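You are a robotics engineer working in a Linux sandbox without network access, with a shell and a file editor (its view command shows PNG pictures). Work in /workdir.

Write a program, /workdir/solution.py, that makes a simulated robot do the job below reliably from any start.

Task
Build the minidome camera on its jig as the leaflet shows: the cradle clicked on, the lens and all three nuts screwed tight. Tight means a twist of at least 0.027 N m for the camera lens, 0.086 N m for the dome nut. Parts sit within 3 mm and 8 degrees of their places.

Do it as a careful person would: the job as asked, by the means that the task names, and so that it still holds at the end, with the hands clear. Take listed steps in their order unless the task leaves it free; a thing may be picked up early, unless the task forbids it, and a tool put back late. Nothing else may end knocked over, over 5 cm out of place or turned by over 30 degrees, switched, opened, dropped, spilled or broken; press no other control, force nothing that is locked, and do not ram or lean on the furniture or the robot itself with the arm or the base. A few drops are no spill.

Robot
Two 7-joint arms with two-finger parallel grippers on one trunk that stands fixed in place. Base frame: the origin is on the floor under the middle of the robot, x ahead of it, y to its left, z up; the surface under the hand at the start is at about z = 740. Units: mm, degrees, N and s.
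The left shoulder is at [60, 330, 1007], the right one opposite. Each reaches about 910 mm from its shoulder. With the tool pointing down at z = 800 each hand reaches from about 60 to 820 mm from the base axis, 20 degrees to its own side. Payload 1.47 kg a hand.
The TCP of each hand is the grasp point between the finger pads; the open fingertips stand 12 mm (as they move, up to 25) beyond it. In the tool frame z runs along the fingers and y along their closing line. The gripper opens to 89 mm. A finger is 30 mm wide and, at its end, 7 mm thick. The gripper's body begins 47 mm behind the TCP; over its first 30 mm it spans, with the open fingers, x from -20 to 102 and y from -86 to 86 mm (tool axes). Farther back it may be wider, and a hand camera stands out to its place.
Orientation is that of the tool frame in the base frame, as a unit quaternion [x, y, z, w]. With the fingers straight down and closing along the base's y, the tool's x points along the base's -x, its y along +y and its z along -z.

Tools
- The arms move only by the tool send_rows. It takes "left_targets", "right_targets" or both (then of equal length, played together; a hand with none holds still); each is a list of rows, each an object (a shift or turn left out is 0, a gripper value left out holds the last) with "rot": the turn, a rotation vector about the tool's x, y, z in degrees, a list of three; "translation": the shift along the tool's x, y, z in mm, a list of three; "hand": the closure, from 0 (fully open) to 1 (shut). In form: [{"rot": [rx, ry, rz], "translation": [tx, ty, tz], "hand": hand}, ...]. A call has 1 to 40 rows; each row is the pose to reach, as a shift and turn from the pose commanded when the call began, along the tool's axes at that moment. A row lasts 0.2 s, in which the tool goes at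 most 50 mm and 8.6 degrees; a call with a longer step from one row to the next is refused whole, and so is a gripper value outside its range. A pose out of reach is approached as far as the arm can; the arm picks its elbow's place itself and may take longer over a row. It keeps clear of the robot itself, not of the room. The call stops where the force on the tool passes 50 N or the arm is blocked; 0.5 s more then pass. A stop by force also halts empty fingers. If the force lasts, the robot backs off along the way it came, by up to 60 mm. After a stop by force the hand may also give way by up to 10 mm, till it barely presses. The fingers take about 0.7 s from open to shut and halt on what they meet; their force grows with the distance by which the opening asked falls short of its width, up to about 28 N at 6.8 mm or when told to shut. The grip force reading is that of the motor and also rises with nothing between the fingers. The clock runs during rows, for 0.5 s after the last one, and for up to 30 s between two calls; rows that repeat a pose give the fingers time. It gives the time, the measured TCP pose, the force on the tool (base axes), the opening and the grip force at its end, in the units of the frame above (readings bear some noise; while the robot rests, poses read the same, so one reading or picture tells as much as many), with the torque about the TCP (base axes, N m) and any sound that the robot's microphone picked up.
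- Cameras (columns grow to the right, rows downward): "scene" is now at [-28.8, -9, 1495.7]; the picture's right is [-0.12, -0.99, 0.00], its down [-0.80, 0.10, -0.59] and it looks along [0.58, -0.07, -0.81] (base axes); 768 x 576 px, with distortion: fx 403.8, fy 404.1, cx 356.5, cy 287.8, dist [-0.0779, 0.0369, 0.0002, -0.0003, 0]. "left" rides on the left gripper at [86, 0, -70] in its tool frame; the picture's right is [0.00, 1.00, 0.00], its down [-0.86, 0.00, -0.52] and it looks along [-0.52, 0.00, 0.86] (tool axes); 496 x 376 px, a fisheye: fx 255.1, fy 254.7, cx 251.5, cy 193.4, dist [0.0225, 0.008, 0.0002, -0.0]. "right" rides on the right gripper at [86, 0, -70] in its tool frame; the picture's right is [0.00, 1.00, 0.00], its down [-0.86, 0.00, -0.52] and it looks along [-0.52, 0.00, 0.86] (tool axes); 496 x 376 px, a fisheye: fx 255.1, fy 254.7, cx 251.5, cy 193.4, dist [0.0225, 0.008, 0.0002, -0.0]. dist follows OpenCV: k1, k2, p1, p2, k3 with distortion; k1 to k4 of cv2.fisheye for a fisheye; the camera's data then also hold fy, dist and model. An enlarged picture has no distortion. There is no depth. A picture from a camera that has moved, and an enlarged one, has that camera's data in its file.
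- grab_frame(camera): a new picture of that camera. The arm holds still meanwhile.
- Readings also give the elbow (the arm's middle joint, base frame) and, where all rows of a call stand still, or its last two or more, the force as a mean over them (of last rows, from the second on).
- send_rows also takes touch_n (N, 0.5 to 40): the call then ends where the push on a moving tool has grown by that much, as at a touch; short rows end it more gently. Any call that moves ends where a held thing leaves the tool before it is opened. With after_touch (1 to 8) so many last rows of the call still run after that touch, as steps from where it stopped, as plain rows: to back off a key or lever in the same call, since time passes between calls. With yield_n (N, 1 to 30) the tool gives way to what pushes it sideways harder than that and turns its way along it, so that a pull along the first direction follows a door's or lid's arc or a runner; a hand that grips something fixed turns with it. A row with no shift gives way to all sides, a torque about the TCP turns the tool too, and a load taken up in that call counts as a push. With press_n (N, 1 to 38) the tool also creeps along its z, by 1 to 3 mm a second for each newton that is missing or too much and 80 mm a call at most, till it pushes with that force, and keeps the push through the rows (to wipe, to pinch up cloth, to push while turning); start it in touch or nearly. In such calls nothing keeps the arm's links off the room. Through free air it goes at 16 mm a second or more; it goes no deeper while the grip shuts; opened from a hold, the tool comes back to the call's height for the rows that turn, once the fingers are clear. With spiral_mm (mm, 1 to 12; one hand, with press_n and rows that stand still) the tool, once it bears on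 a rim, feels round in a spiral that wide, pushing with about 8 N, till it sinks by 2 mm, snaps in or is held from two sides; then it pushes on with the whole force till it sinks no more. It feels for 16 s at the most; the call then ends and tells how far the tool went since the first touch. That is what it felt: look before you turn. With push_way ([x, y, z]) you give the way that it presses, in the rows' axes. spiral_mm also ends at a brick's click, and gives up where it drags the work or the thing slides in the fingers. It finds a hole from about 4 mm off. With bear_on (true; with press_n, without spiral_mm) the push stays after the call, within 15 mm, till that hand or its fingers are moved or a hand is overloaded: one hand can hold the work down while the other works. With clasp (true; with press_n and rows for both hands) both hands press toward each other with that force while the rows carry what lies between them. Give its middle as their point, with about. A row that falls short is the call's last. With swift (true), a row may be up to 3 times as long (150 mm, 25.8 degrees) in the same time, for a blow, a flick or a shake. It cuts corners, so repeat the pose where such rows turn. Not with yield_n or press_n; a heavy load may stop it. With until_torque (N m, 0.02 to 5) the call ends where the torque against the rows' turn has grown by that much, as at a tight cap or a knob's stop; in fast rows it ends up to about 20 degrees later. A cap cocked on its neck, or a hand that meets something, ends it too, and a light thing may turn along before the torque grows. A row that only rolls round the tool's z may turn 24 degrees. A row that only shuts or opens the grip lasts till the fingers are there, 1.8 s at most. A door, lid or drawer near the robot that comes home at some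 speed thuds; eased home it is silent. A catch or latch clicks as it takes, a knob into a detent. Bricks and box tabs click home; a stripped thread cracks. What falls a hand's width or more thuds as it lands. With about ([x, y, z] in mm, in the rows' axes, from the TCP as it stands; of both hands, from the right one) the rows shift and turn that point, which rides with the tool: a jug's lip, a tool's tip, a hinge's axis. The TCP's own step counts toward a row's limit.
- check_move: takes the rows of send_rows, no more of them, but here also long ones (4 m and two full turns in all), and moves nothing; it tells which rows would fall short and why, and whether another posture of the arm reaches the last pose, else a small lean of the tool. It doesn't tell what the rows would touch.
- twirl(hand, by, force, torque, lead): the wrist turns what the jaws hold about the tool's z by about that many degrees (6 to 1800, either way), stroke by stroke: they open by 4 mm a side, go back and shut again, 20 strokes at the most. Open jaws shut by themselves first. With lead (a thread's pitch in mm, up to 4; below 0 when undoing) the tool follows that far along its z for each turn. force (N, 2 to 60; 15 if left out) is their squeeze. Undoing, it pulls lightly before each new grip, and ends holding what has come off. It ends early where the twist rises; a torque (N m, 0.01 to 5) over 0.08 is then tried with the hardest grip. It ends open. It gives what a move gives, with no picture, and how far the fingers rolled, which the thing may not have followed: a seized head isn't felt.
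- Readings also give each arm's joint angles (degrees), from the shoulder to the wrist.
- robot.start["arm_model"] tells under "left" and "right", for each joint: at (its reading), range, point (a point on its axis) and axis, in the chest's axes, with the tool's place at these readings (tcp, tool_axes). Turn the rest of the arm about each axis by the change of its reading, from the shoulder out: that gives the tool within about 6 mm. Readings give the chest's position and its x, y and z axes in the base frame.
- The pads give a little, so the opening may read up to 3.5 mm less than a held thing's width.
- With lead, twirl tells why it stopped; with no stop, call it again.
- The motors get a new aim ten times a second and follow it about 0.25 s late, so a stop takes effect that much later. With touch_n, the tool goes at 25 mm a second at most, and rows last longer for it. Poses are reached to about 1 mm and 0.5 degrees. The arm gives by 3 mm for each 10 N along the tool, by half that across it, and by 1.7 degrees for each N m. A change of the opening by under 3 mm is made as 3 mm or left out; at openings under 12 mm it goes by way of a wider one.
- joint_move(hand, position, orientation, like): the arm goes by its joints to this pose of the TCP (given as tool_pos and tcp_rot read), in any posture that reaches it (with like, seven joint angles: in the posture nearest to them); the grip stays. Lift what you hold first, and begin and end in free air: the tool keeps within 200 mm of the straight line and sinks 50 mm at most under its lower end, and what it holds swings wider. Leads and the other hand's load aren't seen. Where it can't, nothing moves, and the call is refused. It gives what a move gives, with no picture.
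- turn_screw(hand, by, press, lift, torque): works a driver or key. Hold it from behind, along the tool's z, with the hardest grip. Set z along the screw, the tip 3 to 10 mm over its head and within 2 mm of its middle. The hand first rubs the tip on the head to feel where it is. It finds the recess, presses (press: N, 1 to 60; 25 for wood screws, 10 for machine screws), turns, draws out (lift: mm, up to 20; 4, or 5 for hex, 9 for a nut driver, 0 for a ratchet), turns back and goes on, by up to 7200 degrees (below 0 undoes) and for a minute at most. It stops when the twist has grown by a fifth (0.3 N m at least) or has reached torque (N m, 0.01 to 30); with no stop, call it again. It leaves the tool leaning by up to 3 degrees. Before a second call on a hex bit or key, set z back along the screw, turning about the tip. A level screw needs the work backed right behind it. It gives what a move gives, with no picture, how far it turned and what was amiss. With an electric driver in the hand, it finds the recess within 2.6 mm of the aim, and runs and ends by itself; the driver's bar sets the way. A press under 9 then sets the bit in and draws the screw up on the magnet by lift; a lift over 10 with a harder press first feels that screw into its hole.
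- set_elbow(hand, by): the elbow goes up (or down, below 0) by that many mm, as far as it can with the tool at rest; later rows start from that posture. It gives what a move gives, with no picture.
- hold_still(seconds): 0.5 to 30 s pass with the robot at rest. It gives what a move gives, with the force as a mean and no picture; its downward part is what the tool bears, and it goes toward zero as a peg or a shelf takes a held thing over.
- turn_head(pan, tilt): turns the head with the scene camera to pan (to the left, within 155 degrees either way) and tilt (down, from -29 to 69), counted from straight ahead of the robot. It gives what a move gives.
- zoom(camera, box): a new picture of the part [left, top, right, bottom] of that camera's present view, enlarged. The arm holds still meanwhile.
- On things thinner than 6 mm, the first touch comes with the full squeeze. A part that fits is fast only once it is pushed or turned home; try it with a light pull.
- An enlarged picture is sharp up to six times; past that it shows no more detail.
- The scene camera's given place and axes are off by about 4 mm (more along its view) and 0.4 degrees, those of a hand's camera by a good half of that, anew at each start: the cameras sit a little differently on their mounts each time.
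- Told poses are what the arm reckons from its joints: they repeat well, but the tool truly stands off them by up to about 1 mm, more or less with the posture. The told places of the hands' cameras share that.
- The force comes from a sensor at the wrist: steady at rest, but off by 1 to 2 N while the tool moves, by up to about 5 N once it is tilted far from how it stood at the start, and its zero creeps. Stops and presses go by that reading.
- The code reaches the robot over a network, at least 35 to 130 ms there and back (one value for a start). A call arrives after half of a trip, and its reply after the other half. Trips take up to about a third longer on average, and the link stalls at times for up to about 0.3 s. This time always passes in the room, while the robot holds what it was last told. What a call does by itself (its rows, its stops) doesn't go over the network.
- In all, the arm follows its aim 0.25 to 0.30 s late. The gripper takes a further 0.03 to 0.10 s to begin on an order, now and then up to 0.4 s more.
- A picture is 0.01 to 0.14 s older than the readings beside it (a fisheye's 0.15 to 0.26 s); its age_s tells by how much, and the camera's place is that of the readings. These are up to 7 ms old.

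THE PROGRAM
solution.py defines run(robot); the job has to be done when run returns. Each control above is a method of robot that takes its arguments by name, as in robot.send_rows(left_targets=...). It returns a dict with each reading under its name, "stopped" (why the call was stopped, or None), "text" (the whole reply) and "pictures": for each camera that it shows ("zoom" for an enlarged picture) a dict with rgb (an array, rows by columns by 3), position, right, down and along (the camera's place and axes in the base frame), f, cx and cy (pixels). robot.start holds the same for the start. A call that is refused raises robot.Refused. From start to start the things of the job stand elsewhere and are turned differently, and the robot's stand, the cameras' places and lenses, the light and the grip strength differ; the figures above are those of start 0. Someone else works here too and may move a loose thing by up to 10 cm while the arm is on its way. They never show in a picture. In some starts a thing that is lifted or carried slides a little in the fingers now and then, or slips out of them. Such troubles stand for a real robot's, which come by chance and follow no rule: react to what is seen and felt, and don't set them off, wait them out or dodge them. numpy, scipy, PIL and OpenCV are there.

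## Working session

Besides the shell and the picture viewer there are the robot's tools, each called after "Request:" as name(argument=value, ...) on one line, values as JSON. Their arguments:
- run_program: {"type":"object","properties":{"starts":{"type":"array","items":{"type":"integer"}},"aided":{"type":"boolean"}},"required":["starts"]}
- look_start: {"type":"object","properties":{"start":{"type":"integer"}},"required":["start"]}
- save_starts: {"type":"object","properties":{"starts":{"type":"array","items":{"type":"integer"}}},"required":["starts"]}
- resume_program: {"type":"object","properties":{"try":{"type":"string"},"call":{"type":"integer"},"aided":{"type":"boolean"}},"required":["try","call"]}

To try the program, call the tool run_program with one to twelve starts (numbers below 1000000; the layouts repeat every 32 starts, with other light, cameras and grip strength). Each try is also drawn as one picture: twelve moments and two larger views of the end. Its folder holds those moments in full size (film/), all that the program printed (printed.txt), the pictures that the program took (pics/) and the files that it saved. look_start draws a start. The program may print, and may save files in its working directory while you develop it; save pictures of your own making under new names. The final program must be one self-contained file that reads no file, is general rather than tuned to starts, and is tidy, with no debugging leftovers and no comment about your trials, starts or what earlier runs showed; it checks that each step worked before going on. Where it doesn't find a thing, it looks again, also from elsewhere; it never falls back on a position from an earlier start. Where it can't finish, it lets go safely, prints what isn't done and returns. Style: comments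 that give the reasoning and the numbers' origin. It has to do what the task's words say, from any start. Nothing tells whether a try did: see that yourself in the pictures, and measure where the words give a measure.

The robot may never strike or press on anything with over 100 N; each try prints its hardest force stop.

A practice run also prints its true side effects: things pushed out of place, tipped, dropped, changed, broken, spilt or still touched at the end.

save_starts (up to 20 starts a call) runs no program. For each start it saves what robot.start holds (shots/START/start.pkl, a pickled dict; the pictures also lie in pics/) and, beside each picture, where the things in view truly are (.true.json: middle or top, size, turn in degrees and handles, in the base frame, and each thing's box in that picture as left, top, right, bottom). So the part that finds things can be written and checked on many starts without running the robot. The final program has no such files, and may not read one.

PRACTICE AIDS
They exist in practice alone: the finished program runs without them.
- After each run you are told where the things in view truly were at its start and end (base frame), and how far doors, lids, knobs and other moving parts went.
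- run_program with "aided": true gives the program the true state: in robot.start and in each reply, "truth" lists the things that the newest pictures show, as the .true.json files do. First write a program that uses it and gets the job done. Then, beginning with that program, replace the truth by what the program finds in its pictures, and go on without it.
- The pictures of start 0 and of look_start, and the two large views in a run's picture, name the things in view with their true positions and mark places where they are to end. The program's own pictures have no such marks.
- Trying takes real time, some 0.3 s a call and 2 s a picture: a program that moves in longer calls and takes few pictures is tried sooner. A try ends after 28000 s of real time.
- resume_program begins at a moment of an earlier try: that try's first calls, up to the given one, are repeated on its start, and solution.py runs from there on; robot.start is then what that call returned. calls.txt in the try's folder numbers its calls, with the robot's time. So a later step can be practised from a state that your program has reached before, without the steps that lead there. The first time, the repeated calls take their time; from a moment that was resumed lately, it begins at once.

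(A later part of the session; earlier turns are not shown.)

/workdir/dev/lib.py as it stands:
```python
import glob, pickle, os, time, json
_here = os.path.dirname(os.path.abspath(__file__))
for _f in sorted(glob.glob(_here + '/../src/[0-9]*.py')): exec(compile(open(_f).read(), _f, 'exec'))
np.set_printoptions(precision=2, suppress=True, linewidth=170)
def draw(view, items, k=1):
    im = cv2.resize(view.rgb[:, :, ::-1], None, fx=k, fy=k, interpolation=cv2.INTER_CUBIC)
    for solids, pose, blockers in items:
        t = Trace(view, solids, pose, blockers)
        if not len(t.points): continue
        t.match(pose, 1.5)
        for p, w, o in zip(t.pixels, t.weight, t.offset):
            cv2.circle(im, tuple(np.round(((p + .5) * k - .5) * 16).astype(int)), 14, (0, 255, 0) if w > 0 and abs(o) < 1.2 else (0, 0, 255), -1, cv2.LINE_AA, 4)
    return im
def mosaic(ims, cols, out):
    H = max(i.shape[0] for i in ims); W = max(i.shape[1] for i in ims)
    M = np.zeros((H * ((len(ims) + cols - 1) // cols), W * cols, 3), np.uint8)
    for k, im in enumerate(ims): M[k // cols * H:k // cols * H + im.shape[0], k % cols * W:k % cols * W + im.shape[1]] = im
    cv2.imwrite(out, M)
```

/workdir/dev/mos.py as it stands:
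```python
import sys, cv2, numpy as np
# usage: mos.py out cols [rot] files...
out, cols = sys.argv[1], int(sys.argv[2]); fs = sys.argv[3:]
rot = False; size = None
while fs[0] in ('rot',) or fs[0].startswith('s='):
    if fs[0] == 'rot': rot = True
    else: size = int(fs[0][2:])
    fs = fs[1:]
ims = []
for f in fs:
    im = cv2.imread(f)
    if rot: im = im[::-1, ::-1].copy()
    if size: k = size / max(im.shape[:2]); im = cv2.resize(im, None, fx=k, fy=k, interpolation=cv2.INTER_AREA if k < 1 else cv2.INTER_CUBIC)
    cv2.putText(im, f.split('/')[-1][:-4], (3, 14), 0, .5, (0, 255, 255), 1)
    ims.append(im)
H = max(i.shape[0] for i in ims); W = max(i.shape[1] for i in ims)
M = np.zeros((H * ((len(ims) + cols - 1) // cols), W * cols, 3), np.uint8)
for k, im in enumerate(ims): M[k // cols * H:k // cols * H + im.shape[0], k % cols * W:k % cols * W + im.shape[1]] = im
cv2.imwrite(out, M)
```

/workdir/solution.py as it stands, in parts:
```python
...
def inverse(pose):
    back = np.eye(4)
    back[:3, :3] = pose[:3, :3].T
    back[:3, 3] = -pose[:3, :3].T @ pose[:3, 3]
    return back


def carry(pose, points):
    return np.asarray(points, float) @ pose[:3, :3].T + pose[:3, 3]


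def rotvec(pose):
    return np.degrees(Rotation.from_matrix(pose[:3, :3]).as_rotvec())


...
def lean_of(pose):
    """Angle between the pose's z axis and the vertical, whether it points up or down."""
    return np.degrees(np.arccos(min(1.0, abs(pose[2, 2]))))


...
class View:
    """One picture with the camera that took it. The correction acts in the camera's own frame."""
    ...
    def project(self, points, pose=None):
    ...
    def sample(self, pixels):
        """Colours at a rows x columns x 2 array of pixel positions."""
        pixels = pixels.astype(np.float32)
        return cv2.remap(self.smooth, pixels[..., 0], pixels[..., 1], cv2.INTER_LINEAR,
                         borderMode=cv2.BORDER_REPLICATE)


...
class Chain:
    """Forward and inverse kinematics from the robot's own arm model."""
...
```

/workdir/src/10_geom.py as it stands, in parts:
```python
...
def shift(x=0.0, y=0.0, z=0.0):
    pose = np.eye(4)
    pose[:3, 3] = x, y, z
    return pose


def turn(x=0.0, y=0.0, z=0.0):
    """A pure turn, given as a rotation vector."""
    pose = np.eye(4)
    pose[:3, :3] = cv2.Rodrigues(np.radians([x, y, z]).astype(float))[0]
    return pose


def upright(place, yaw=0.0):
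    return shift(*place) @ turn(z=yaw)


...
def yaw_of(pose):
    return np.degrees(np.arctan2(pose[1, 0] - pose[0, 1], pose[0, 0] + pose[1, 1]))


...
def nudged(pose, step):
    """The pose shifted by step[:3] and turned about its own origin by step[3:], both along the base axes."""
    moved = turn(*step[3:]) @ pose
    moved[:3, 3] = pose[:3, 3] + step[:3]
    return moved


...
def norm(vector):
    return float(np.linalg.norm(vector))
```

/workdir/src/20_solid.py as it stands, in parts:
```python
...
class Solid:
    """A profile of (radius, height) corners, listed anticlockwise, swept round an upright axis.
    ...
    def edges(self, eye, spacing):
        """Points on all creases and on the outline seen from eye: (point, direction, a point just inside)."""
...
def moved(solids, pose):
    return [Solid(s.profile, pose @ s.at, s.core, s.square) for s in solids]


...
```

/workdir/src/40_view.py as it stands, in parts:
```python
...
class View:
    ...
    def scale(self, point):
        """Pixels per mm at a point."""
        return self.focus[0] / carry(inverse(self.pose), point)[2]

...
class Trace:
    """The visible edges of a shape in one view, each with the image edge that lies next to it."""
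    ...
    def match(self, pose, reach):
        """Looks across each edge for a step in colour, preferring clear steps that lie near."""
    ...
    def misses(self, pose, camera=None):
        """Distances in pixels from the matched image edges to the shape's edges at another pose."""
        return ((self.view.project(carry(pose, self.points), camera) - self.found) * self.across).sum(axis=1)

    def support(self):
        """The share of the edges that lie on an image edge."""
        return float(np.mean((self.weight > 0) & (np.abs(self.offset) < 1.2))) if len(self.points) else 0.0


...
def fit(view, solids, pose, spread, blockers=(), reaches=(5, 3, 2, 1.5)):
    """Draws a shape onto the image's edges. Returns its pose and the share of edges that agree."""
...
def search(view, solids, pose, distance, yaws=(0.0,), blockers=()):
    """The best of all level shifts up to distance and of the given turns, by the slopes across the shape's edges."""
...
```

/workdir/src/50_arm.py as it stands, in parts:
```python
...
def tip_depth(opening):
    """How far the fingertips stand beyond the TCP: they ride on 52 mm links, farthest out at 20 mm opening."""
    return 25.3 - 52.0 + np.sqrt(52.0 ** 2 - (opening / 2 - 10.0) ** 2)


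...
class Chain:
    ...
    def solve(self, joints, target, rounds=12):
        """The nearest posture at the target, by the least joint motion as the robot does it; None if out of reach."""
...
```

```bash
cd /workdir
cat > /tmp/t.py <<'E'
import sys; sys.path.insert(0,'dev')
from lib import *
for s in (0,2):
  for f in sorted(glob.glob(f'runs/005_start{s}/*_[0-3].pkl'))[:9]:
    p=pickle.load(open(f,'rb')); v=View(p); M=inverse(p['tool'])@v.told
    print(f.split('/')[-1],M[:3,3],rotvec(M), v.told[:3,3]-carry(p['tool'],[86,0,-70]), lean_of(p['tool']).round(2))
print(p['keys'])
E
python3 /tmp/t.py; cd runs; python3 ../dev/mos.py ../pics/a.png 2 005_start0/film/00_0s.png 2>/dev/null; cd ..; python3 - <<'E'
import sys; sys.path.insert(0,'dev')
from lib import *
ims=[]
for n in ('side_0','side_50','side_75'):
    p=pickle.load(open(f'runs/005_start0/{n}.pkl','rb')); v=View(p)
    g=np.arange(-100,100,.4); Y,Z=np.meshgrid(g,g-40)
    P=carry(p['tool'],np.c_[np.full(Y.size,12),Y.ravel(),Z.ravel()])
    im=np.clip(v.sample(v.project(P).reshape(*Y.shape,2))*1.6,0,255).astype(np.uint8)[:,:,::-1].copy()
    for k in range(0,500,25): im[k,::3]=(0,255,255) if k!=350 else (0,0,255); im[::3,k]=(0,255,255) if k!=250 else (0,0,255)
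    ims.append(im); print(p['w'])
mosaic(ims,3,'pics/a.png')
E
```

```text
base_0.pkl [ 84.88   0.14 -69.83] [-24.4  -24.55  87.65] [ 1.11 -0.16 -0.17] 0.34
base_1.pkl [ 85.43   0.58 -70.57] [-24.47 -24.4   87.56] [ 0.47 -0.67  0.57] 0.11
base_2.pkl [ 86.34   0.01 -70.5 ] [-24.44 -24.34  87.63] [ 0.33 -0.04  0.5 ] 0.0
base_3.pkl [ 85.5   -1.04 -69.92] [-24.4  -24.27  87.61] [ 1.04  0.5  -0.08] 0.11
cradle_0.pkl [ 84.91  -0.03 -70.  ] [-24.48 -24.51  87.67] [ 1.04 -0.32 -0.01] 0.34
cradle_1.pkl [ 85.82   1.14 -70.14] [-24.46 -24.53  87.72] [ 1.1  -0.37  0.15] 0.46
cradle_2.pkl [ 86.23  -0.2  -69.92] [-24.45 -24.29  87.65] [ 0.25  0.18 -0.08] 0.34
cradle_3.pkl [ 86.1   -0.8  -69.73] [-24.37 -24.39  87.64] [ 0.8  -0.1  -0.28] 0.26
fing_right_1_0.pkl [ 84.67  -0.23 -70.09] [-24.38 -24.49  87.65] [ 1.23 -0.57  0.09] 0.46
block_0.pkl [ 86.49   0.23 -69.92] [-24.45 -24.37  87.57] [-0.42  0.35 -0.08] 0.11
block_1.pkl [ 85.86  -0.89 -69.82] [-24.4  -24.36  87.56] [-0.9   0.02 -0.18] 0.16
block_2.pkl [ 84.72  -0.43 -69.85] [-24.45 -24.43  87.57] [-1.24  0.53 -0.15] 0.36
block_3.pkl [ 85.4    0.8  -70.26] [-24.48 -24.49  87.53] [-0.8   0.6   0.26] 0.16
fing_right_1_0.pkl [ 86.33   0.44 -69.8 ] [-24.45 -24.32  87.55] [-0.2   0.51 -0.2 ] 0.32
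hood_0.pkl [ 86.42   0.11 -70.12] [-24.44 -24.43  87.59] [-0.37  0.22  0.12] 0.11
hood_1.pkl [ 86.05  -0.69 -70.03] [-24.35 -24.43  87.56] [-0.67  0.17  0.03] 0.11
hood_2.pkl [ 84.91  -0.48 -70.15] [-24.37 -24.34  87.53] [-1.04  0.58  0.15] 0.36
hood_3.pkl [ 85.3   0.9 -69.9] [-24.37 -24.42  87.57] [-0.9  0.7 -0.1] 0.0
['stopped', 'text', '6.18 times; it has an f, cx and cy of its own', 'truth', 'pictures']
88.7
43.9
22.1
```

View /workdir/pics/a.png

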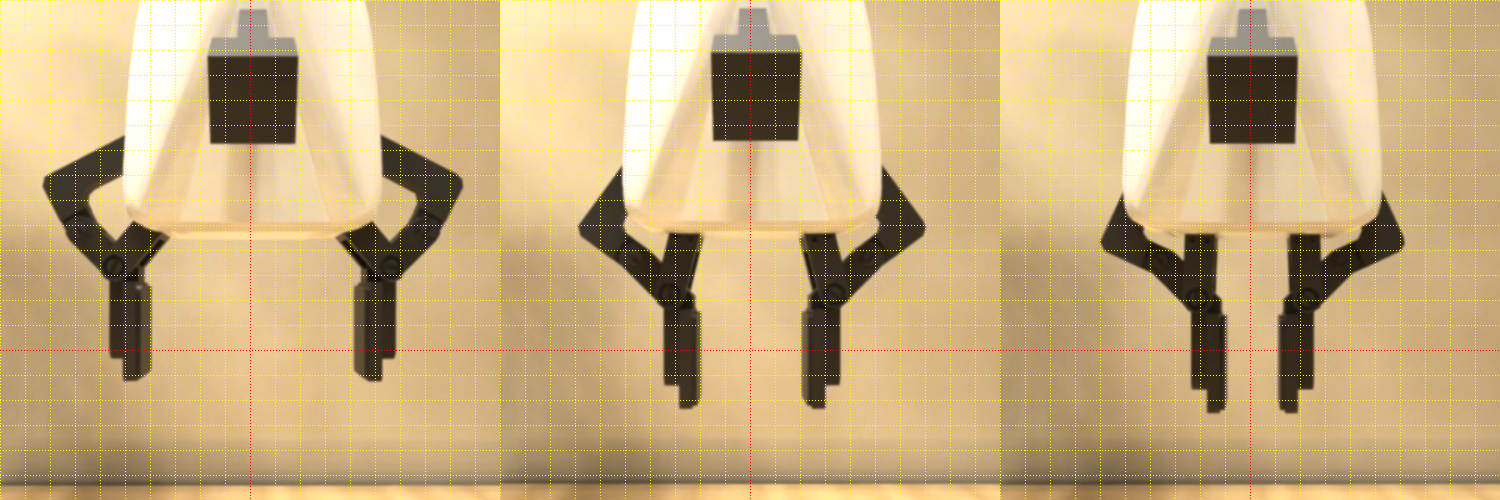

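```bash
cd /workdir; cat > dev/dims.py <<'E'
import sys; sys.path.insert(0,'dev')
from lib import *
def radial(r, a): return turn(z=a) @ shift(r)
A=31.17
MOUNT=np.eye(4); MOUNT[:3,:3]=np.array([[0,1,0],[-np.cos(np.radians(A)),0,-np.sin(np.radians(A))],[-np.sin(np.radians(A)),0,np.cos(np.radians(A))]]).T; MOUNT[:3,3]=86,0,-70
def load(f):
    p=pickle.load(open(f,'rb')); v=View(p); v.told[:3,3]=p['tool'][:3,3]+v.told[:3,:3]@MOUNT[:3,:3].T@MOUNT[:3,3]; v.pose=v.told.copy(); v.tool=v.told@inverse(MOUNT); v.w=p['w']; return v
L3=(0,120,240)
def thin(r,z,at): return Solid([(0,z-.02),(r,z-.02),(r,z),(0,z)],at)
D=dict(
 jig=(dict(l=154,w=160,t=11,cx=0,sx=68,sy=71,sr=3.5,sh=.6,pr=4,ph=11,pc=1.5,pz=3,x1=50,y1=13.5,x2=22,y2=41.5,x3=-17,y3=52,x4=-40.5,y4=38.3),
  lambda p:[box(p.l,p.w,-p.t,0),*[rod(p.sr,0,p.sh,shift(a*p.sx,b*p.sy)) for a in(-1,1) for b in(-1,1)],*[Solid([(0,0),(p.pr,0),(p.pr,p.ph-p.pz),(p.pr-p.pc,p.ph),(0,p.ph)],shift(x,s*y)) for s in(1,-1) for x,y in((p.x1,p.y1),(p.x2,p.y2),(p.x3,p.y3),(p.x4,p.y4))]],['cx']),
 base=(dict(R=42,h=12,ro=35,rh=15,ri=32,fl=3,lr=8.5,lR=54,lh=12,sr=2.5,sR=54,sh=31,sc=1,sz=1.5,pb=4,ph=11,pr=2,pm=16,pt=18,pq=1,x1=15,y1=15,x2=-6,y2=-15,qr=3,a1=15,b1=-15,a2=-15,b2=15,a3=-16,b3=-15,gr=5,gz=6,g1=12,g2=17,g3=3),
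  lambda p:[Solid([(0,0),(p.R,0),(p.R,p.h),(p.ro,p.h),(p.ro,p.rh),(p.ri,p.rh),(p.ri,p.fl),(0,p.fl)]),*[rod(p.lr,0,p.lh,radial(p.lR-5,a),core=(5,0)) for a in L3],
   *[Solid([(0,p.lh),(p.sr,p.lh),(p.sr,p.sh-p.sz),(p.sr-p.sc,p.sh),(0,p.sh)],radial(p.sR,a)) for a in L3],
   *[Solid([(0,p.fl),(p.pb,p.fl),(p.pb,p.ph),(p.pr,p.ph),(p.pr,p.pm),(p.pq,p.pt),(0,p.pt)],shift(*q)) for q in((p.x1,p.y1),(p.x2,p.y2))],
   *[rod(p.qr,p.fl,p.ph,shift(*q)) for q in((p.a1,p.b1),(p.a2,p.b2),(p.a3,p.b3))],
   Solid([(0,0),(p.gr,0),(p.gr,p.g1),(p.g3,p.g2),(0,p.g2)],shift(-41.5,0,p.gz)@turn(y=-90))],[]),
 board=(dict(s=41.6,t=1.6,pw=14,ph=11.6,pc=1.2,kx=-18.2,ky=3,kl=4,kw=18,kh=6.6,ch=2.6,ax=-2,ay=17.4,al=12,aw=5,bx=17.4,by=0,bl=4.5,bw=12,dx=8.3,dy=-17,dl=8,dw=5,hr=2.6,x1=15,y1=15,x2=-6,y2=-15),
  lambda p:[box(p.s,p.s,0,p.t),box(p.pw,p.pw,p.t,p.ph,chamfer=p.pc),box(p.kl,p.kw,p.t,p.kh,shift(p.kx,p.ky)),box(p.al,p.aw,p.t,p.ch,shift(p.ax,p.ay)),box(p.bl,p.bw,p.t,p.ch,shift(p.bx,p.by)),box(p.dl,p.dw,p.t,p.ch,shift(p.dx,p.dy)),
   *[thin(p.hr,p.t+.3,shift(*q)) for q in((p.x1,p.y1),(p.x2,p.y2))]],[]),
 cradle=(dict(s=24,z=10,o=14.8,h=19,m=13.6,i=12.3,iz=17.7,f=12),
  lambda p:[box(p.s,p.s,0,p.z),Solid([(0,p.z),(p.o,p.z),(p.o,p.h),(p.m,p.h),(p.i,p.iz),(p.i,p.f),(0,p.f)],square=True)],['h']),
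 block=(dict(s=24,z=14.5,o=8.3,h=20,m=7,i=6,iz=19,q=5),
  lambda p:[box(p.s,p.s,0,p.z),Solid([(p.i,p.z),(p.o,p.z),(p.o,p.h),(p.m,p.h),(p.i,p.iz)]),box(p.q,p.q,p.z,p.z+.3)],[]),
 lens=(dict(r0=6,z=4,r=8,h=18,g=6.2),lambda p:[Solid([(0,0),(p.r0,0),(p.r0,p.z),(p.r,p.z),(p.r,p.h),(p.g,p.h),(0,p.h)])],['h']),
 ir=(dict(i=9,o=20,h=7,lr=2.1,lR=16.3,lz=7.4),lambda p:[Solid([(p.i,0),(p.o,0),(p.o,p.h),(p.i,p.h)]),*[thin(p.lr,p.lz,radial(p.lR,a)) for a in range(0,360,30)]],[]),
 hood=(dict(i=8.5,o=12.5,h=11,m=9.7,mz=9.8),lambda p:[Solid([(p.i,0),(p.o,0),(p.o,p.h),(p.m,p.h),(p.i,p.mz)])],[]),
 cover=(dict(R=42,h=6,cr=28,ch=14,ci=25.5,cz=9,hr=3,lr=8.3,lR=54,lh=5,nw=13),
  lambda p:[Solid([(34,0),(p.R,0),(p.R,p.h),(p.cr,p.ch),(p.ci,p.ch),(p.ci,p.cz)]),*[Solid([(p.hr,0),(p.lr,0),(p.lr,p.lh),(p.hr,p.lh)],radial(p.lR,a)) for a in L3],*[box(9,p.nw,0,p.lh,radial(45,a)) for a in L3]],[]),
 nut=(dict(i=2.7,r0=6,z=3,r=8.2,h=14),lambda p:[Solid([(p.i,0),(p.r0,0),(p.r0,p.z),(p.r,p.z),(p.r,p.h),(p.i,p.h)])],[]),
)
class NS:
    def __init__(s,d): s.__dict__.update(d)
OBJ=[(0,'right','jig',(651,-40,751,0)),(0,'right','base',(452,-53,740,183)),(0,'right','cradle',(541,70,740,94)),(0,'right','nut',(577,-159,740,0)),
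 (2,'right','block',(410,-2,740,89)),(2,'right','hood',(459,-21,740,0)),(2,'right','lens',(510,138,740,0)),(2,'right','ir',(484,-208,740,-78)),(2,'right','nut',(501,-130,740,0)),
 (13,'left','board',(640,147,740,112)),(13,'right','block',(657,12,740,164)),(7,'right','cover',(562,-304,740,161+90)),(7,'right','block',(510,16,740,-171))]
ROUND=('nut','hood','lens')
def alle(sol,eye,sp):
    r=[s.edges(eye,sp) for s in sol]; return np.vstack([a[0] for a in r])
def pad(w,sg,p): return rod(p.cr,0,p.t,shift(p.x,sg*(w/2+p.dw),tip_depth(w)+p.dz-19)@turn(x=-90*sg),core=(p.hw-p.cr,19-p.cr))
def hand(w):
    t=tip_depth(w); return [box(34,12,t-45,t+1,shift(0,s*(w/2+4.5))) for s in(1,-1)]+[box(34,8,t-50,t-7,shift(0,s*(w/2+11))) for s in(1,-1)]+[box(56,200,-90,t-38)]
if __name__=='__main__':
    st=pickle.load(open('dev/dims.pkl','rb')) if os.path.exists('dev/dims.pkl') else None
    V=[[load(f) for f in sorted(glob.glob(f'runs/005_start{s}/{n}_?.pkl'))] for s,h,n,_ in OBJ]
    dims={n:dict(D[n][0],**(st['dims'][n] if st else {})) for n in D}
    for a in sys.argv[2:]: n,k,x=a.split(':'); dims[n][k]=float(x)
    if st: C,T=st['C'],st['T']
    else:
        C={(s,h):np.zeros(6) for s,h,_,_ in OBJ}; T=[]
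    corr=lambda c: shift(*c[:3])@turn(*c[3:])
    if not st:
        # first: independent fits per view, then mounts from these
        F=[]
        for (s,h,n,p),vs in zip(OBJ,V):
            sol=D[n][1](NS(dims[n])); f=[]
            for v in vs:
                b=moved(hand(v.w),v.tool); t,_=search(v,sol,upright(p[:3],p[3]),16 if n in('cover','base') else 9,(0,) if n in ROUND else(-2,0,2),b); t,q=fit(v,sol,t,[5,5,.01,0,0,0 if n in ROUND else 3],b); f.append(t)
            F.append(f); T.append(upright(np.mean([t[:3,3] for t in f],0),yaw_of(f[0])))
        for key in C:
            idx=[i for i,o in enumerate(OBJ) if o[:2]==key]
            def res(x):
                r=[x[:3]/2,x[3:6]/.2]
                for j,i in enumerate(idx):
                    for v,t in zip(V[i],F[i]): r.append((v.project(T[i][:3,3]+np.r_[x[6+2*j:8+2*j],0],v.told@corr(x[:6]))-v.project(t[:3,3]))[0]/v.scale(t[:3,3])/.3)
                return np.concatenate(r)
            x=least_squares(res,np.zeros(6+2*len(idx)),loss='soft_l1').x; C[key]=x[:6]
            for j,i in enumerate(idx): T[i]=shift(*x[6+2*j:8+2*j])@T[i]
    names=[(n,k) for n in D for k in dims[n] if k not in D[n][2]]
    for reach in eval(sys.argv[1]):
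        nv=sum(map(len,V)); keys=list(C); o1=len(names); o2=o1+6*len(keys); o3=o2+6*len(OBJ); N=o3+3*nv
        H=np.zeros((N,N)); g=np.zeros(N); vi=0; sup={}
        for i,((s,h,n,_),vs) in enumerate(zip(OBJ,V)):
            sol=D[n][1](NS(dims[n])); var=[(j,D[n][1](NS(dict(dims[n],**{k:dims[n][k]+1e-4})))) for j,(m,k) in enumerate(names) if m==n]
            for v in vs:
                if not hasattr(v,'off'): v.off=np.zeros(3)
                cam=lambda c,off: shift(*off)@v.told@corr(c)
                c=C[s,h]; v.pose=cam(c,v.off); tr=Trace(v,sol,T[i],moved(hand(v.w),v.tool),4); tr.match(T[i],reach); m0=tr.misses(T[i])
                eye=carry(inverse(T[i]),v.eye); sp=4/v.scale(T[i][:3,3]); E0=alle(sol,eye,sp)
                from scipy.spatial import cKDTree
                ix=cKDTree(E0).query(tr.points)[1]; cols=[]; J=[]; P0=tr.points
                for j,s2 in var:
                    E1=alle(s2,eye,sp)
                    if len(E1)!=len(E0): continue
                    tr.points=P0+(E1-E0)[ix]; J.append((tr.misses(T[i])-m0)/1e-4); cols.append(j)
                tr.points=P0
                for k in range(6):
                    e=np.eye(6)[k]*1e-3
                    J.append((tr.misses(T[i],cam(c+e,v.off))-m0)/1e-3); cols.append(o1+6*keys.index((s,h))+k)
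                    if k in(3,4) or (k==5 and n in ROUND): continue
                    J.append((tr.misses(nudged(T[i],e))-m0)/1e-3); cols.append(o2+6*i+k)
                for k in range(3): J.append((tr.misses(T[i],cam(c,v.off+np.eye(3)[k]*1e-3))-m0)/1e-3); cols.append(o3+3*vi+k)
                J=np.array(J).T; w=tr.weight/(1+(m0/(.4*reach))**2)**2*(1.5/reach)**2
                H[np.ix_(cols,cols)]+=J.T@(J*w[:,None]); g[cols]+=J.T@(w*m0)
                sl=slice(o3+3*vi,o3+3*vi+3); H[sl,sl]+=np.eye(3)*3000; g[sl]+=v.off*3000; vi+=1
                sup.setdefault((s,n),[]).append(round(tr.support(),2))
        for a,key in enumerate(keys):
            sl=slice(o1+6*a,o1+6*a+6); w=np.array([1,1,1,100,100,100.])*10; H[sl,sl]+=np.diag(w); g[sl]+=w*C[key]
        for i,o in enumerate(OBJ):
            if o[2]!='jig': j=o2+6*i+2; H[j,j]+=100; g[j]+=100*(T[i][2,3]-740)
        x=-np.linalg.solve(H+np.eye(N)*5,g)
        for j,(n,k) in enumerate(names): dims[n][k]+=x[j]
        for a,key in enumerate(keys): C[key]=C[key]+x[o1+6*a:o1+6*a+6]
        for i in range(len(OBJ)): T[i]=nudged(T[i],x[o2+6*i:o2+6*i+6])
        for vi,v in enumerate(sum(V,[])): v.off=v.off+x[o3+3*vi:o3+3*vi+3]
    pickle.dump(dict(dims=dims,C=C,T=T),open('dev/dims.pkl','wb'))
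    for n in dims: print(n,' '.join(f'{k}={x:.2f}' for k,x in dims[n].items()))
    for k in C: print(k,C[k])
    for o,t,vs in zip(OBJ,T,V): print(o[:3],t[:3,3],round(yaw_of(t),1),sup[o[0],o[2]],'off',np.array([norm(v.off) for v in vs]))
    ims=[]
    for (s,h,n,_),t,vs in zip(OBJ,T,V):
        if (s,n) in((2,'nut'),(13,'block'),(7,'block')): continue
        for j in (1,-1): v=vs[j]; cv2.imwrite(f'pics/d_{n}{j%3}.png',draw(v,[(D[n][1](NS(dims[n])),t,moved(hand(v.w),v.tool))],1))
E
rm -f dev/dims.pkl; time python3 dev/dims.py "[7,7,6,5,5,4,4,3,3,2,2,2,1.5,1.5]"; cd pics; python3 ../dev/mos.py a.png 3 rot d_jig2.png d_base2.png d_cover2.png d_board2.png d_cradle2.png d_block2.png
```

```text
jig l=153.97 w=158.70 t=13.80 cx=0.00 sx=67.66 sy=70.14 sr=2.85 sh=0.52 pr=4.02 ph=9.88 pc=1.74 pz=2.90 x1=49.76 y1=13.63 x2=21.72 y2=41.67 x3=-16.54 y3=51.96 x4=-40.18 y4=38.33
base R=42.06 h=12.24 ro=34.62 rh=15.72 ri=31.92 fl=5.20 lr=8.91 lR=54.25 lh=11.76 sr=2.54 sR=54.12 sh=31.66 sc=1.12 sz=1.86 pb=3.86 ph=12.25 pr=1.99 pm=16.90 pt=19.24 pq=0.90 x1=15.03 y1=15.03 x2=-6.00 y2=-15.05 qr=2.89 a1=15.03 b1=-15.05 a2=-15.06 b2=15.04 a3=-16.07 b3=-15.01 gr=5.47 gz=6.47 g1=12.40 g2=17.46 g3=3.11
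board s=42.32 t=1.97 pw=14.33 ph=12.05 pc=1.28 kx=-18.47 ky=3.12 kl=4.54 kw=17.94 kh=6.50 ch=2.61 ax=-1.81 ay=17.65 al=12.22 aw=5.08 bx=18.09 by=-0.07 bl=5.15 bw=12.31 dx=8.38 dy=-17.55 dl=8.11 dw=4.84 hr=2.82 x1=15.10 y1=15.30 x2=-6.17 y2=-15.11
cradle s=24.16 z=10.39 o=14.87 h=19.00 m=13.60 i=12.39 iz=17.77 f=12.29
block s=24.00 z=14.87 o=8.48 h=19.86 m=7.04 i=6.23 iz=19.03 q=5.05
lens r0=6.03 z=4.00 r=8.03 h=18.00 g=5.78
ir i=9.10 o=19.92 h=7.94 lr=2.09 lR=16.26 lz=8.49
hood i=8.63 o=12.47 h=10.88 m=9.46 mz=10.09
cover R=41.98 h=6.04 cr=26.79 ch=11.95 ci=26.80 cz=6.14 hr=2.92 lr=9.04 lR=53.92 lh=5.87 nw=16.01
nut i=2.82 r0=5.96 z=4.10 r=8.51 h=14.13
(0, 'right') [ 1.11  0.73 -0.04  0.08  0.06 -0.03]
(2, 'right') [ 3.87  1.02  0.04 -0.08  0.1  -0.02]
(13, 'left') [-1.17 -0.21  0.72 -0.03  0.06  0.06]
(13, 'right') [ 2.27  1.99  1.13 -0.13  0.09  0.02]
(7, 'right') [-1.18 -0.43 -1.49 -0.01  0.08  0.07]
(0, 'right', 'jig') [650.42 -38.95 752.38] -0.1 [0.85, 0.9, 0.81, 0.86, 0.84, 0.84] off [0.01 0.01 0.01 0.   0.02 0.01]
(0, 'right', 'base') [452.13 -52.49 739.99] -177.0 [0.84, 0.85, 0.83, 0.84, 0.77, 0.78, 0.85] off [0.05 0.04 0.03 0.05 0.02 0.05 0.04]
(0, 'right', 'cradle') [540.98  70.13 740.44] 93.8 [0.93, 0.88, 0.96, 0.89, 0.87, 0.5] off [0.11 0.06 0.07 0.02 0.07 0.06]
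(0, 'right', 'nut') [ 576.68 -159.39  740.25] 0.0 [0.82, 0.44, 0.61, 0.87, 0.86, 0.48, 0.46] off [0.03 0.01 0.03 0.02 0.03 0.02 0.01]
(2, 'right', 'block') [410.61  -2.34 739.97] 89.3 [0.83, 0.87, 0.83, 0.93, 0.95, 0.91, 0.92] off [0.1  0.03 0.12 0.06 0.11 0.1  0.05]
(2, 'right', 'hood') [459.5  -21.14 739.82] 0.0 [0.88, 0.83, 0.76, 0.85, 0.95, 0.9, 0.89] off [0.04 0.08 0.06 0.09 0.09 0.07 0.07]
(2, 'right', 'lens') [510.45 137.53 739.77] 0.0 [0.54, 0.6, 0.65, 0.53, 0.4, 0.4] off [0.01 0.02 0.   0.02 0.02 0.02]
(2, 'right', 'ir') [ 484.6  -208.11  739.91] -78.1 [0.25, 0.9, 0.94, 0.96, 0.96, 0.99, 0.95] off [0.02 0.06 0.11 0.05 0.08 0.1  0.02]
(2, 'right', 'nut') [ 500.88 -130.32  739.75] 0.0 [0.41, 0.73, 0.83, 0.86, 0.82, 0.86, 0.46] off [0.02 0.02 0.03 0.02 0.03 0.03 0.01]
(13, 'left', 'board') [640.6  146.62 739.98] 112.1 [0.63, 0.7, 0.85, 0.84, 0.74, 0.64] off [0.02 0.03 0.06 0.05 0.07 0.06]
(13, 'right', 'block') [656.63  12.48 740.06] 163.7 [0.93, 0.91, 0.86, 0.93, 0.94] off [0.12 0.09 0.04 0.09 0.01]
(7, 'right', 'cover') [ 564.25 -294.89  740.03] -108.8 [0.85, 0.83, 0.82, 0.82, 0.86, 0.87] off [0.03 0.03 0.03 0.02 0.03 0.03]
(7, 'right', 'block') [509.84  15.01 740.43] -170.7 [0.48, 0.33, 0.8, 0.91, 0.95, 0.84] off [0.05 0.04 0.08 0.06 0.02 0.05]
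real	2m0.672s
user	2m15.852s
sys	0m0.837s
```

View /workdir/pics/a.png

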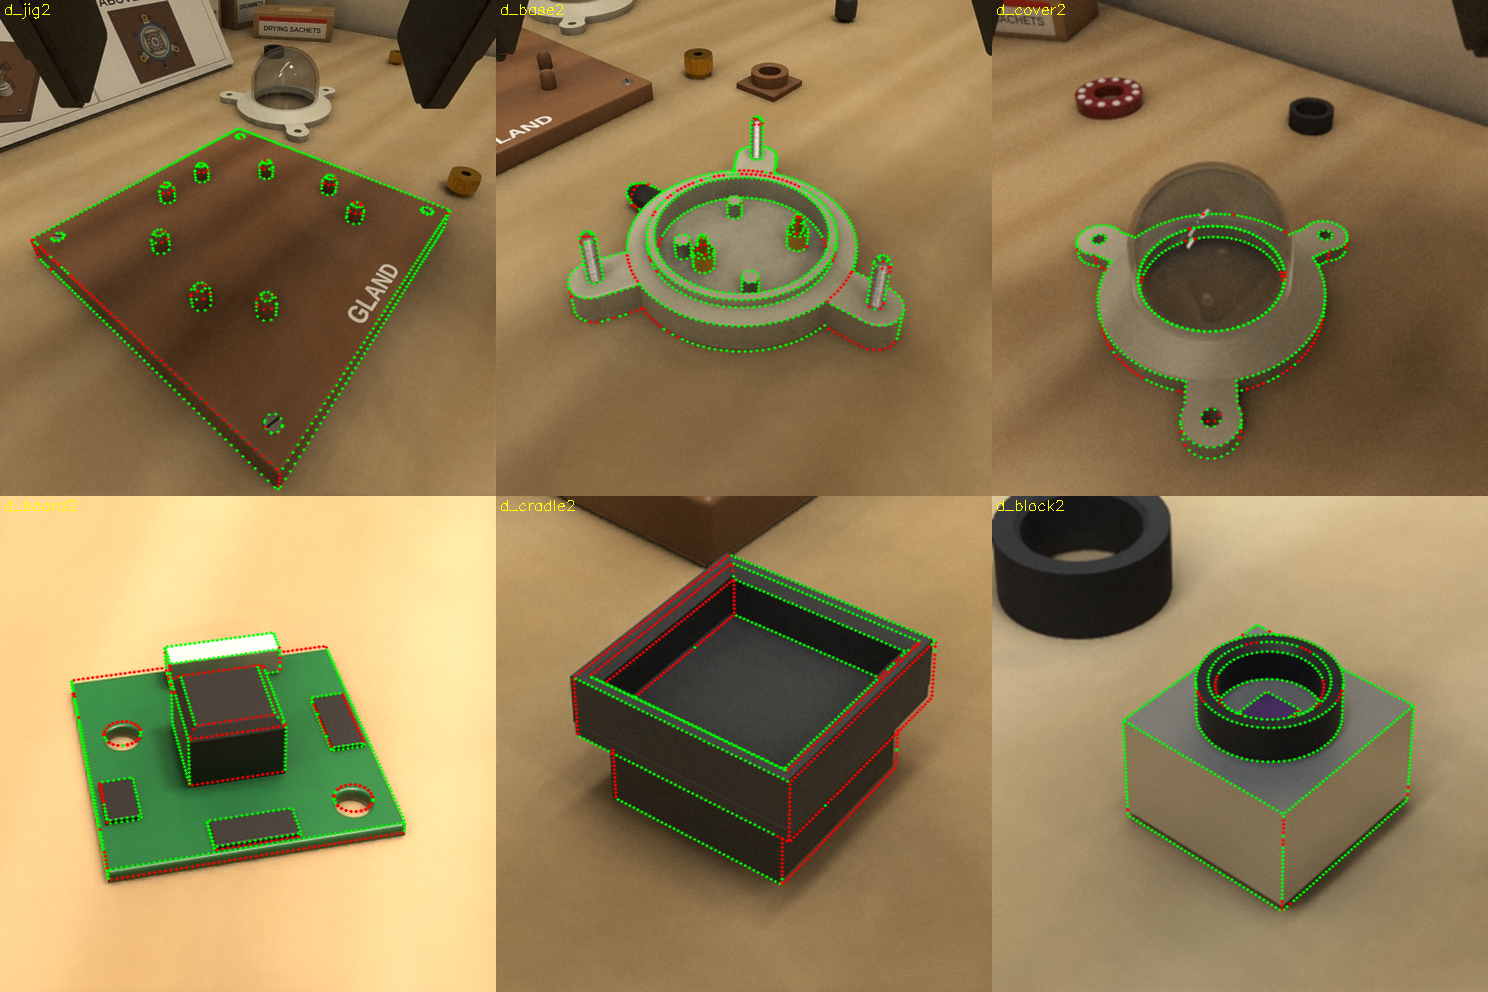

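```bash
cd /workdir; cat > /tmp/t.py <<'E'
import sys; sys.path.insert(0,'dev')
from dims import *
st=pickle.load(open('dev/dims.pkl','rb'))
ims=[]
for s,h,n in ((0,'right','fing_right_1_0'),(0,'right','fing_right_1_80'),(13,'left','fing_left_1_45')):
    v=load(f'runs/005_start{s}/{n}.pkl'); c=st['C'][s,h]; v.pose=v.told@shift(*c[:3])@turn(*c[3:])
    v.rgb=(255*(v.rgb/255.)**.55).astype(np.uint8)
    p=NS(dict(cr=4,t=7,x=0,dw=0,dz=0,hw=15))
    ims.append(draw(v,[([pad(v.w,1,p),pad(v.w,-1,p)],v.tool,())])[::-1,::-1])
for n in ('lens2','lens1','nut2'): ims.append((255*(cv2.imread(f'pics/d_{n}.png')[::-1,::-1]/255.)**.6).astype(np.uint8))
mosaic(ims,3,'pics/a.png')
E
python3 /tmp/t.py
```

```text
(no output)
```

View /workdir/pics/a.png

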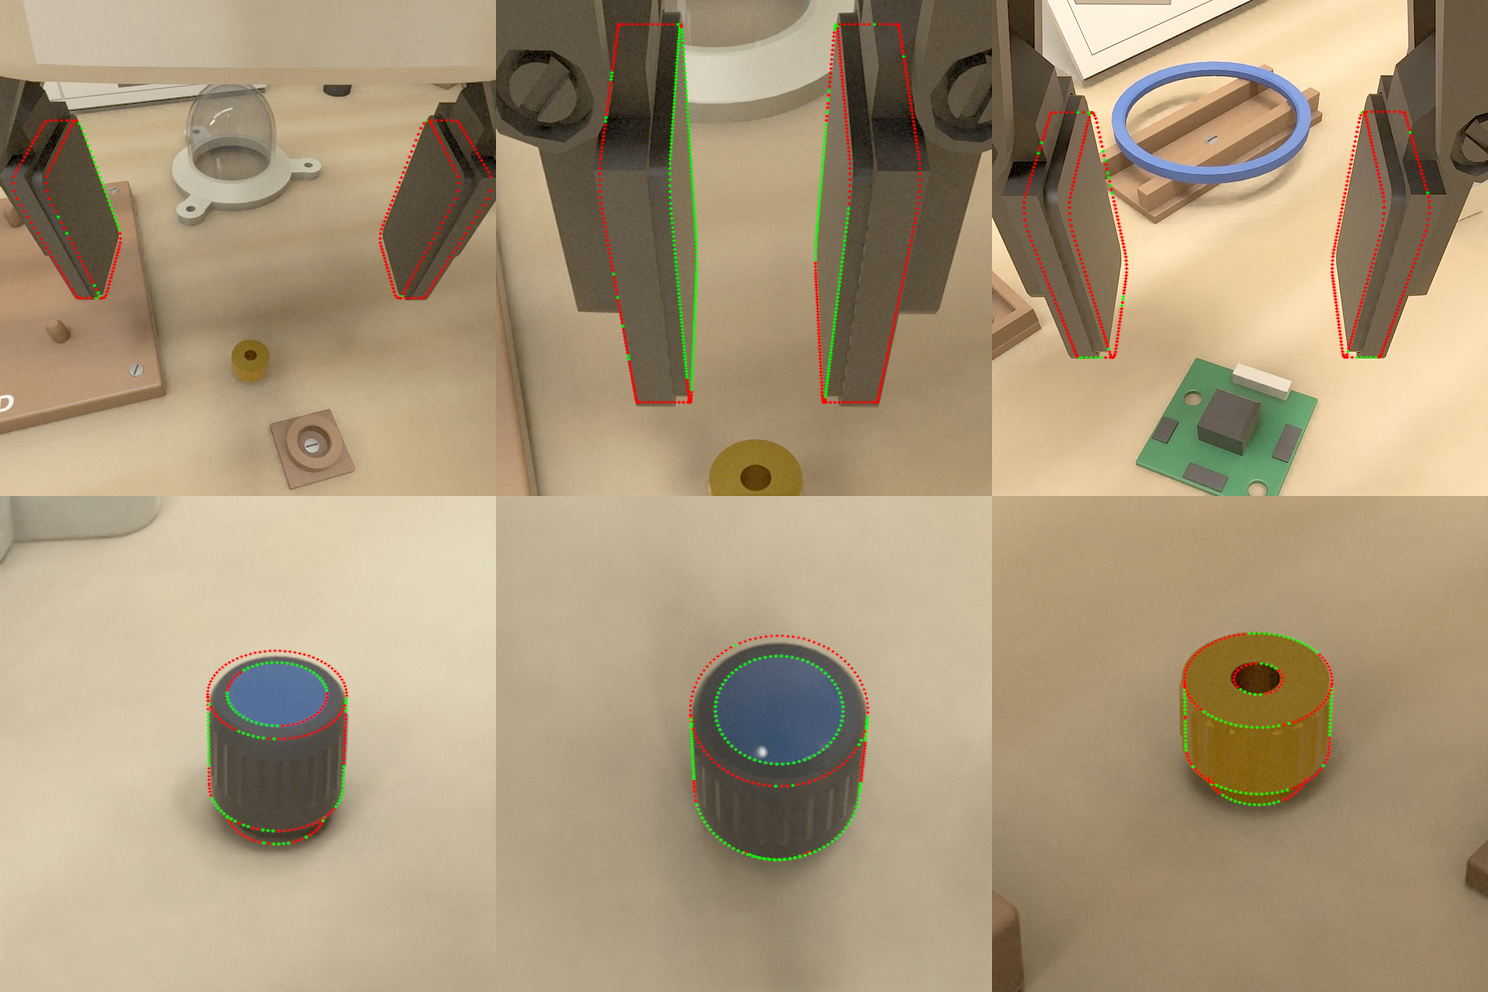

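```bash
cd /workdir; cat > /tmp/t.py <<'E'
import sys; sys.path.insert(0,'dev')
from dims import *
from scipy.spatial import cKDTree
st=pickle.load(open('dev/dims.pkl','rb'))
def fingers(w,p):
    out=[]
    for s in(1,-1):
        at=shift(0,s*w/2,tip_depth(w))@turn(x=-90*s)
        out+=[rod(p.cr,0,p.t,shift(0,0,p.dz-p.pl/2)@at,core=(p.hw-p.cr,p.pl/2-p.cr)), rod(p.cr2,p.t,p.t2,shift(0,0,p.dz2-25)@at,core=(p.hw2-p.cr2,25-p.cr2))]
    return out
def block(w): t=tip_depth(w); return [box(60,200,-90,t-26,shift(10))]+[box(19,6.3,t-50,t-9,shift(0,s*(w/2+10.3))) for s in(1,-1)]
P=dict(cr=3,t=2,dz=-.7,pl=38,hw=14.5,cr2=4,t2=6.8,dz2=.3,hw2=15.5)
V=[]
for s,h in((0,'right'),(2,'right'),(13,'left')):
    for f in sorted(glob.glob(f'runs/005_start{s}/fing*')):
        v=load(f); c=st['C'][s,h]; v.pose=v.told@shift(*c[:3])@turn(*c[3:]); v.s=s; v.name=f[5:]; v.dw=0; v.T=v.tool.copy(); V.append(v)
names=[k for k in P if k not in('pl',)]
for reach in (8,6,5,4,3,3,2,2,1.5,1.5):
    N=len(names)+4*len(V); H=np.zeros((N,N)); g=np.zeros(N)
    for i,v in enumerate(V):
        w=v.w+v.dw; sol=fingers(w,NS(P)); tr=Trace(v,sol,v.T,moved(block(w),v.T),4); tr.match(v.T,reach); m0=tr.misses(v.T); v.sup=tr.support()
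        eye=carry(inverse(v.T),v.eye); sp=4/v.scale(v.T[:3,3]); E0=alle(sol,eye,sp); ix=cKDTree(E0).query(tr.points)[1]; P0=tr.points; J=[]; cols=[]
        for j,s2 in [(j,fingers(w,NS(dict(P,**{k:P[k]+1e-4})))) for j,k in enumerate(names)]+[(len(names)+4*i+3,fingers(w+1e-4,NS(P)))]:
            E1=alle(s2,eye,sp)
            if len(E1)==len(E0): tr.points=P0+(E1-E0)[ix]; J.append((tr.misses(v.T)-m0)/1e-4); cols.append(j)
        tr.points=P0
        for k in range(3): J.append((tr.misses(v.T@shift(*np.eye(3)[k]*1e-3))-m0)/1e-3); cols.append(len(names)+4*i+k)
        J=np.array(J).T; ww=tr.weight/(1+(m0/(.4*reach))**2)**2
        H[np.ix_(cols,cols)]+=J.T@(J*ww[:,None]); g[cols]+=J.T@(ww*m0)
        off=np.r_[(inverse(v.tool)@v.T)[:3,3],v.dw]; sl=slice(len(names)+4*i,len(names)+4*i+4); H[sl,sl]+=np.eye(4)*5; g[sl]+=5*off
    x=-np.linalg.solve(H+np.eye(N)*5,g)
    for j,k in enumerate(names): P[k]+=x[j]
    for i,v in enumerate(V): e=x[len(names)+4*i:][:4]; v.T=v.T@shift(*e[:3]); v.dw+=e[3]
print({k:round(x,2) for k,x in P.items()})
for v in V: print(v.name,v.w,(inverse(v.tool)@v.T)[:3,3],round(v.dw,2),round(v.sup,2))
ims=[]
for v in (V[0],V[2],V[9]):
    v.rgb=(255*(v.rgb/255.)**.55).astype(np.uint8); w=v.w+v.dw; ims.append(draw(v,[(fingers(w,NS(P)),v.T,moved(block(w),v.T))])[::-1,::-1])
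mosaic(ims,3,'pics/a.png')
E
python3 /tmp/t.py
python3 - <<'E'
import re
s=open('/workdir/dev/dims.py').read()
s=s.replace("lens=(dict(r0=6,z=4,r=8,h=18,g=6.2),lambda p:[Solid([(0,0),(p.r0,0),(p.r0,p.z),(p.r,p.z),(p.r,p.h),(p.g,p.h),(0,p.h)])],['h'])","lens=(dict(r0=6,z=4,r=8,h=18,g=6.2,cr=7,cz=17),lambda p:[Solid([(0,0),(p.r0,0),(p.r0,p.z),(p.r,p.z),(p.r,p.cz),(p.cr,p.h),(p.g,p.h),(0,p.h)])],[])")
s=s.replace("[Solid([(p.i,0),(p.r0,0),(p.r0,p.z),(p.r,p.z),(p.r,p.h),(p.i,p.h)])],[])","[Solid([(p.i,0),(p.r0,0),(p.r0,p.z),(p.r,p.z),(p.r2,p.h),(p.i,p.h)])],[])").replace("r=8.2,h=14","r=8.2,r2=8.2,h=14")
s=s.replace("H[sl,sl]+=np.eye(3)*3000; g[sl]+=v.off*3000","H[sl,sl]+=np.eye(3)*300; g[sl]+=v.off*300")
open('/workdir/dev/dims.py','w').write(s)
E
python3 dev/dims.py "[5,4,3,3,2,2,1.5,1.5]" nut:r:8.3 nut:i:2.7 | grep -v "^(1\|^(7"
```

```text
jig l=153.60 w=158.22 t=13.80 cx=0.00 sx=67.53 sy=70.02 sr=2.85 sh=0.50 pr=4.00 ph=9.88 pc=1.72 pz=2.91 x1=49.63 y1=13.60 x2=21.65 y2=41.58 x3=-16.54 y3=51.87 x4=-40.12 y4=38.25
base R=41.96 h=12.08 ro=34.54 rh=15.56 ri=31.85 fl=5.08 lr=8.87 lR=54.15 lh=11.62 sr=2.53 sR=53.99 sh=31.45 sc=1.12 sz=1.88 pb=3.85 ph=12.09 pr=1.98 pm=16.88 pt=19.09 pq=0.89 x1=14.98 y1=15.00 x2=-6.02 y2=-15.00 qr=2.89 a1=14.99 b1=-15.00 a2=-15.03 b2=15.02 a3=-16.01 b3=-15.00 gr=5.50 gz=6.33 g1=12.46 g2=17.34 g3=3.05
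board s=42.23 t=2.35 pw=14.28 ph=12.30 pc=1.30 kx=-18.52 ky=3.06 kl=4.47 kw=18.11 kh=7.15 ch=3.07 ax=-1.94 ay=17.70 al=12.18 aw=5.20 bx=17.84 by=-0.03 bl=5.08 bw=12.32 dx=8.22 dy=-17.72 dl=8.15 dw=5.23 hr=2.82 x1=15.04 y1=15.17 x2=-6.21 y2=-15.11
cradle s=24.09 z=10.40 o=14.83 h=19.00 m=13.57 i=12.36 iz=17.77 f=12.30
block s=24.00 z=14.89 o=8.48 h=19.87 m=7.04 i=6.23 iz=19.05 q=5.05
lens r0=6.17 z=3.71 r=8.02 h=17.71 g=5.78 cr=7.29 cz=16.36
ir i=9.11 o=19.93 h=7.94 lr=2.10 lR=16.27 lz=8.48
hood i=8.63 o=12.47 h=10.93 m=9.45 mz=10.13
cover R=41.98 h=5.99 cr=26.79 ch=11.93 ci=26.80 cz=6.12 hr=2.93 lr=9.04 lR=53.92 lh=5.87 nw=16.03
nut i=2.82 r0=6.05 z=3.92 r=8.45 r2=8.50 h=14.04
(0, 'right') [ 1.31  0.58  0.53  0.08 -0.01 -0.06]
(2, 'right') [ 3.83  1.15 -0.04 -0.04  0.11 -0.03]
(0, 'right', 'jig') [650.44 -38.93 752.21] -0.1 [0.78, 0.89, 0.79, 0.84, 0.84, 0.84] off [0.06 0.05 0.08 0.04 0.1  0.04]
(0, 'right', 'base') [452.1  -52.47 740.02] -177.0 [0.85, 0.85, 0.83, 0.85, 0.78, 0.81, 0.85] off [0.19 0.17 0.15 0.13 0.07 0.26 0.17]
(0, 'right', 'cradle') [541.05  70.16 740.23] 93.8 [0.93, 0.88, 0.96, 0.89, 0.88, 0.92] off [0.24 0.09 0.14 0.13 0.12 0.36]
(0, 'right', 'nut') [ 576.69 -159.36  740.17] 0.0 [0.81, 0.87, 0.95, 0.86, 0.87, 0.86, 0.78] off [0.08 0.17 0.11 0.07 0.04 0.13 0.18]
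(2, 'right', 'block') [410.6   -2.34 739.99] 89.3 [0.81, 0.88, 0.83, 0.94, 0.94, 0.92, 0.92] off [0.16 0.06 0.16 0.07 0.13 0.15 0.09]
(2, 'right', 'hood') [459.49 -21.14 739.83] 0.0 [0.88, 0.84, 0.76, 0.85, 0.93, 0.91, 0.91] off [0.06 0.13 0.12 0.15 0.18 0.12 0.19]
(2, 'right', 'lens') [510.45 137.54 740.03] 0.0 [0.64, 0.74, 0.8, 0.76, 0.77, 0.74] off [0.1  0.07 0.05 0.11 0.17 0.17]
(2, 'right', 'ir') [ 484.55 -208.04  739.89] -78.0 [0.93, 0.91, 0.94, 0.96, 0.96, 0.99, 0.95] off [0.34 0.17 0.16 0.1  0.09 0.08 0.06]
(2, 'right', 'nut') [ 500.9  -130.26  739.85] 0.0 [0.83, 0.79, 0.89, 0.9, 0.83, 0.85, 0.84] off [0.17 0.17 0.13 0.05 0.03 0.09 0.17]Traceback (most recent call last):
  File "/tmp/t.py", line 21, in <module>
    w=v.w+v.dw; sol=fingers(w,NS(P)); tr=Trace(v,sol,v.T,moved(block(w),v.T),4); tr.match(v.T,reach); m0=tr.misses(v.T); v.sup=tr.support()
                                                                                 ~~~~~~~~^^^^^^^^^^^
  File "/workdir/dev/../src/40_view.py", line 73, in match
    strip = sum(self.view.sample(grid + side * self.along[:, None]) for side in (-1.5, 0.0, 1.5)) / 3
            ~~~^^^^^^^^^^^^^^^^^^^^^^^^^^^^^^^^^^^^^^^^^^^^^^^^^^^^^^^^^^^^^^^^^^^^^^^^^^^^^^^^^^
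  File "/workdir/dev/../src/40_view.py", line 73, in <genexpr>
    strip = sum(self.view.sample(grid + side * self.along[:, None]) for side in (-1.5, 0.0, 1.5)) / 3
                ~~~~~~~~~~~~~~~~^^^^^^^^^^^^^^^^^^^^^^^^^^^^^^^^^^^
  File "/workdir/dev/../src/40_view.py", line 45, in sample
    return cv2.remap(self.smooth, pixels[..., 0], pixels[..., 1], cv2.INTER_LINEAR,
           ~~~~~~~~~^^^^^^^^^^^^^^^^^^^^^^^^^^^^^^^^^^^^^^^^^^^^^^^^^^^^^^^^^^^^^^^
                     borderMode=cv2.BORDER_REPLICATE)
                     ^^^^^^^^^^^^^^^^^^^^^^^^^^^^^^^^
cv2.error: OpenCV(4.12.0) /io/opencv/modules/imgproc/src/imgwarp.cpp:1703: error: (-215:Assertion failed) !_map1.empty() in function 'remap'
```

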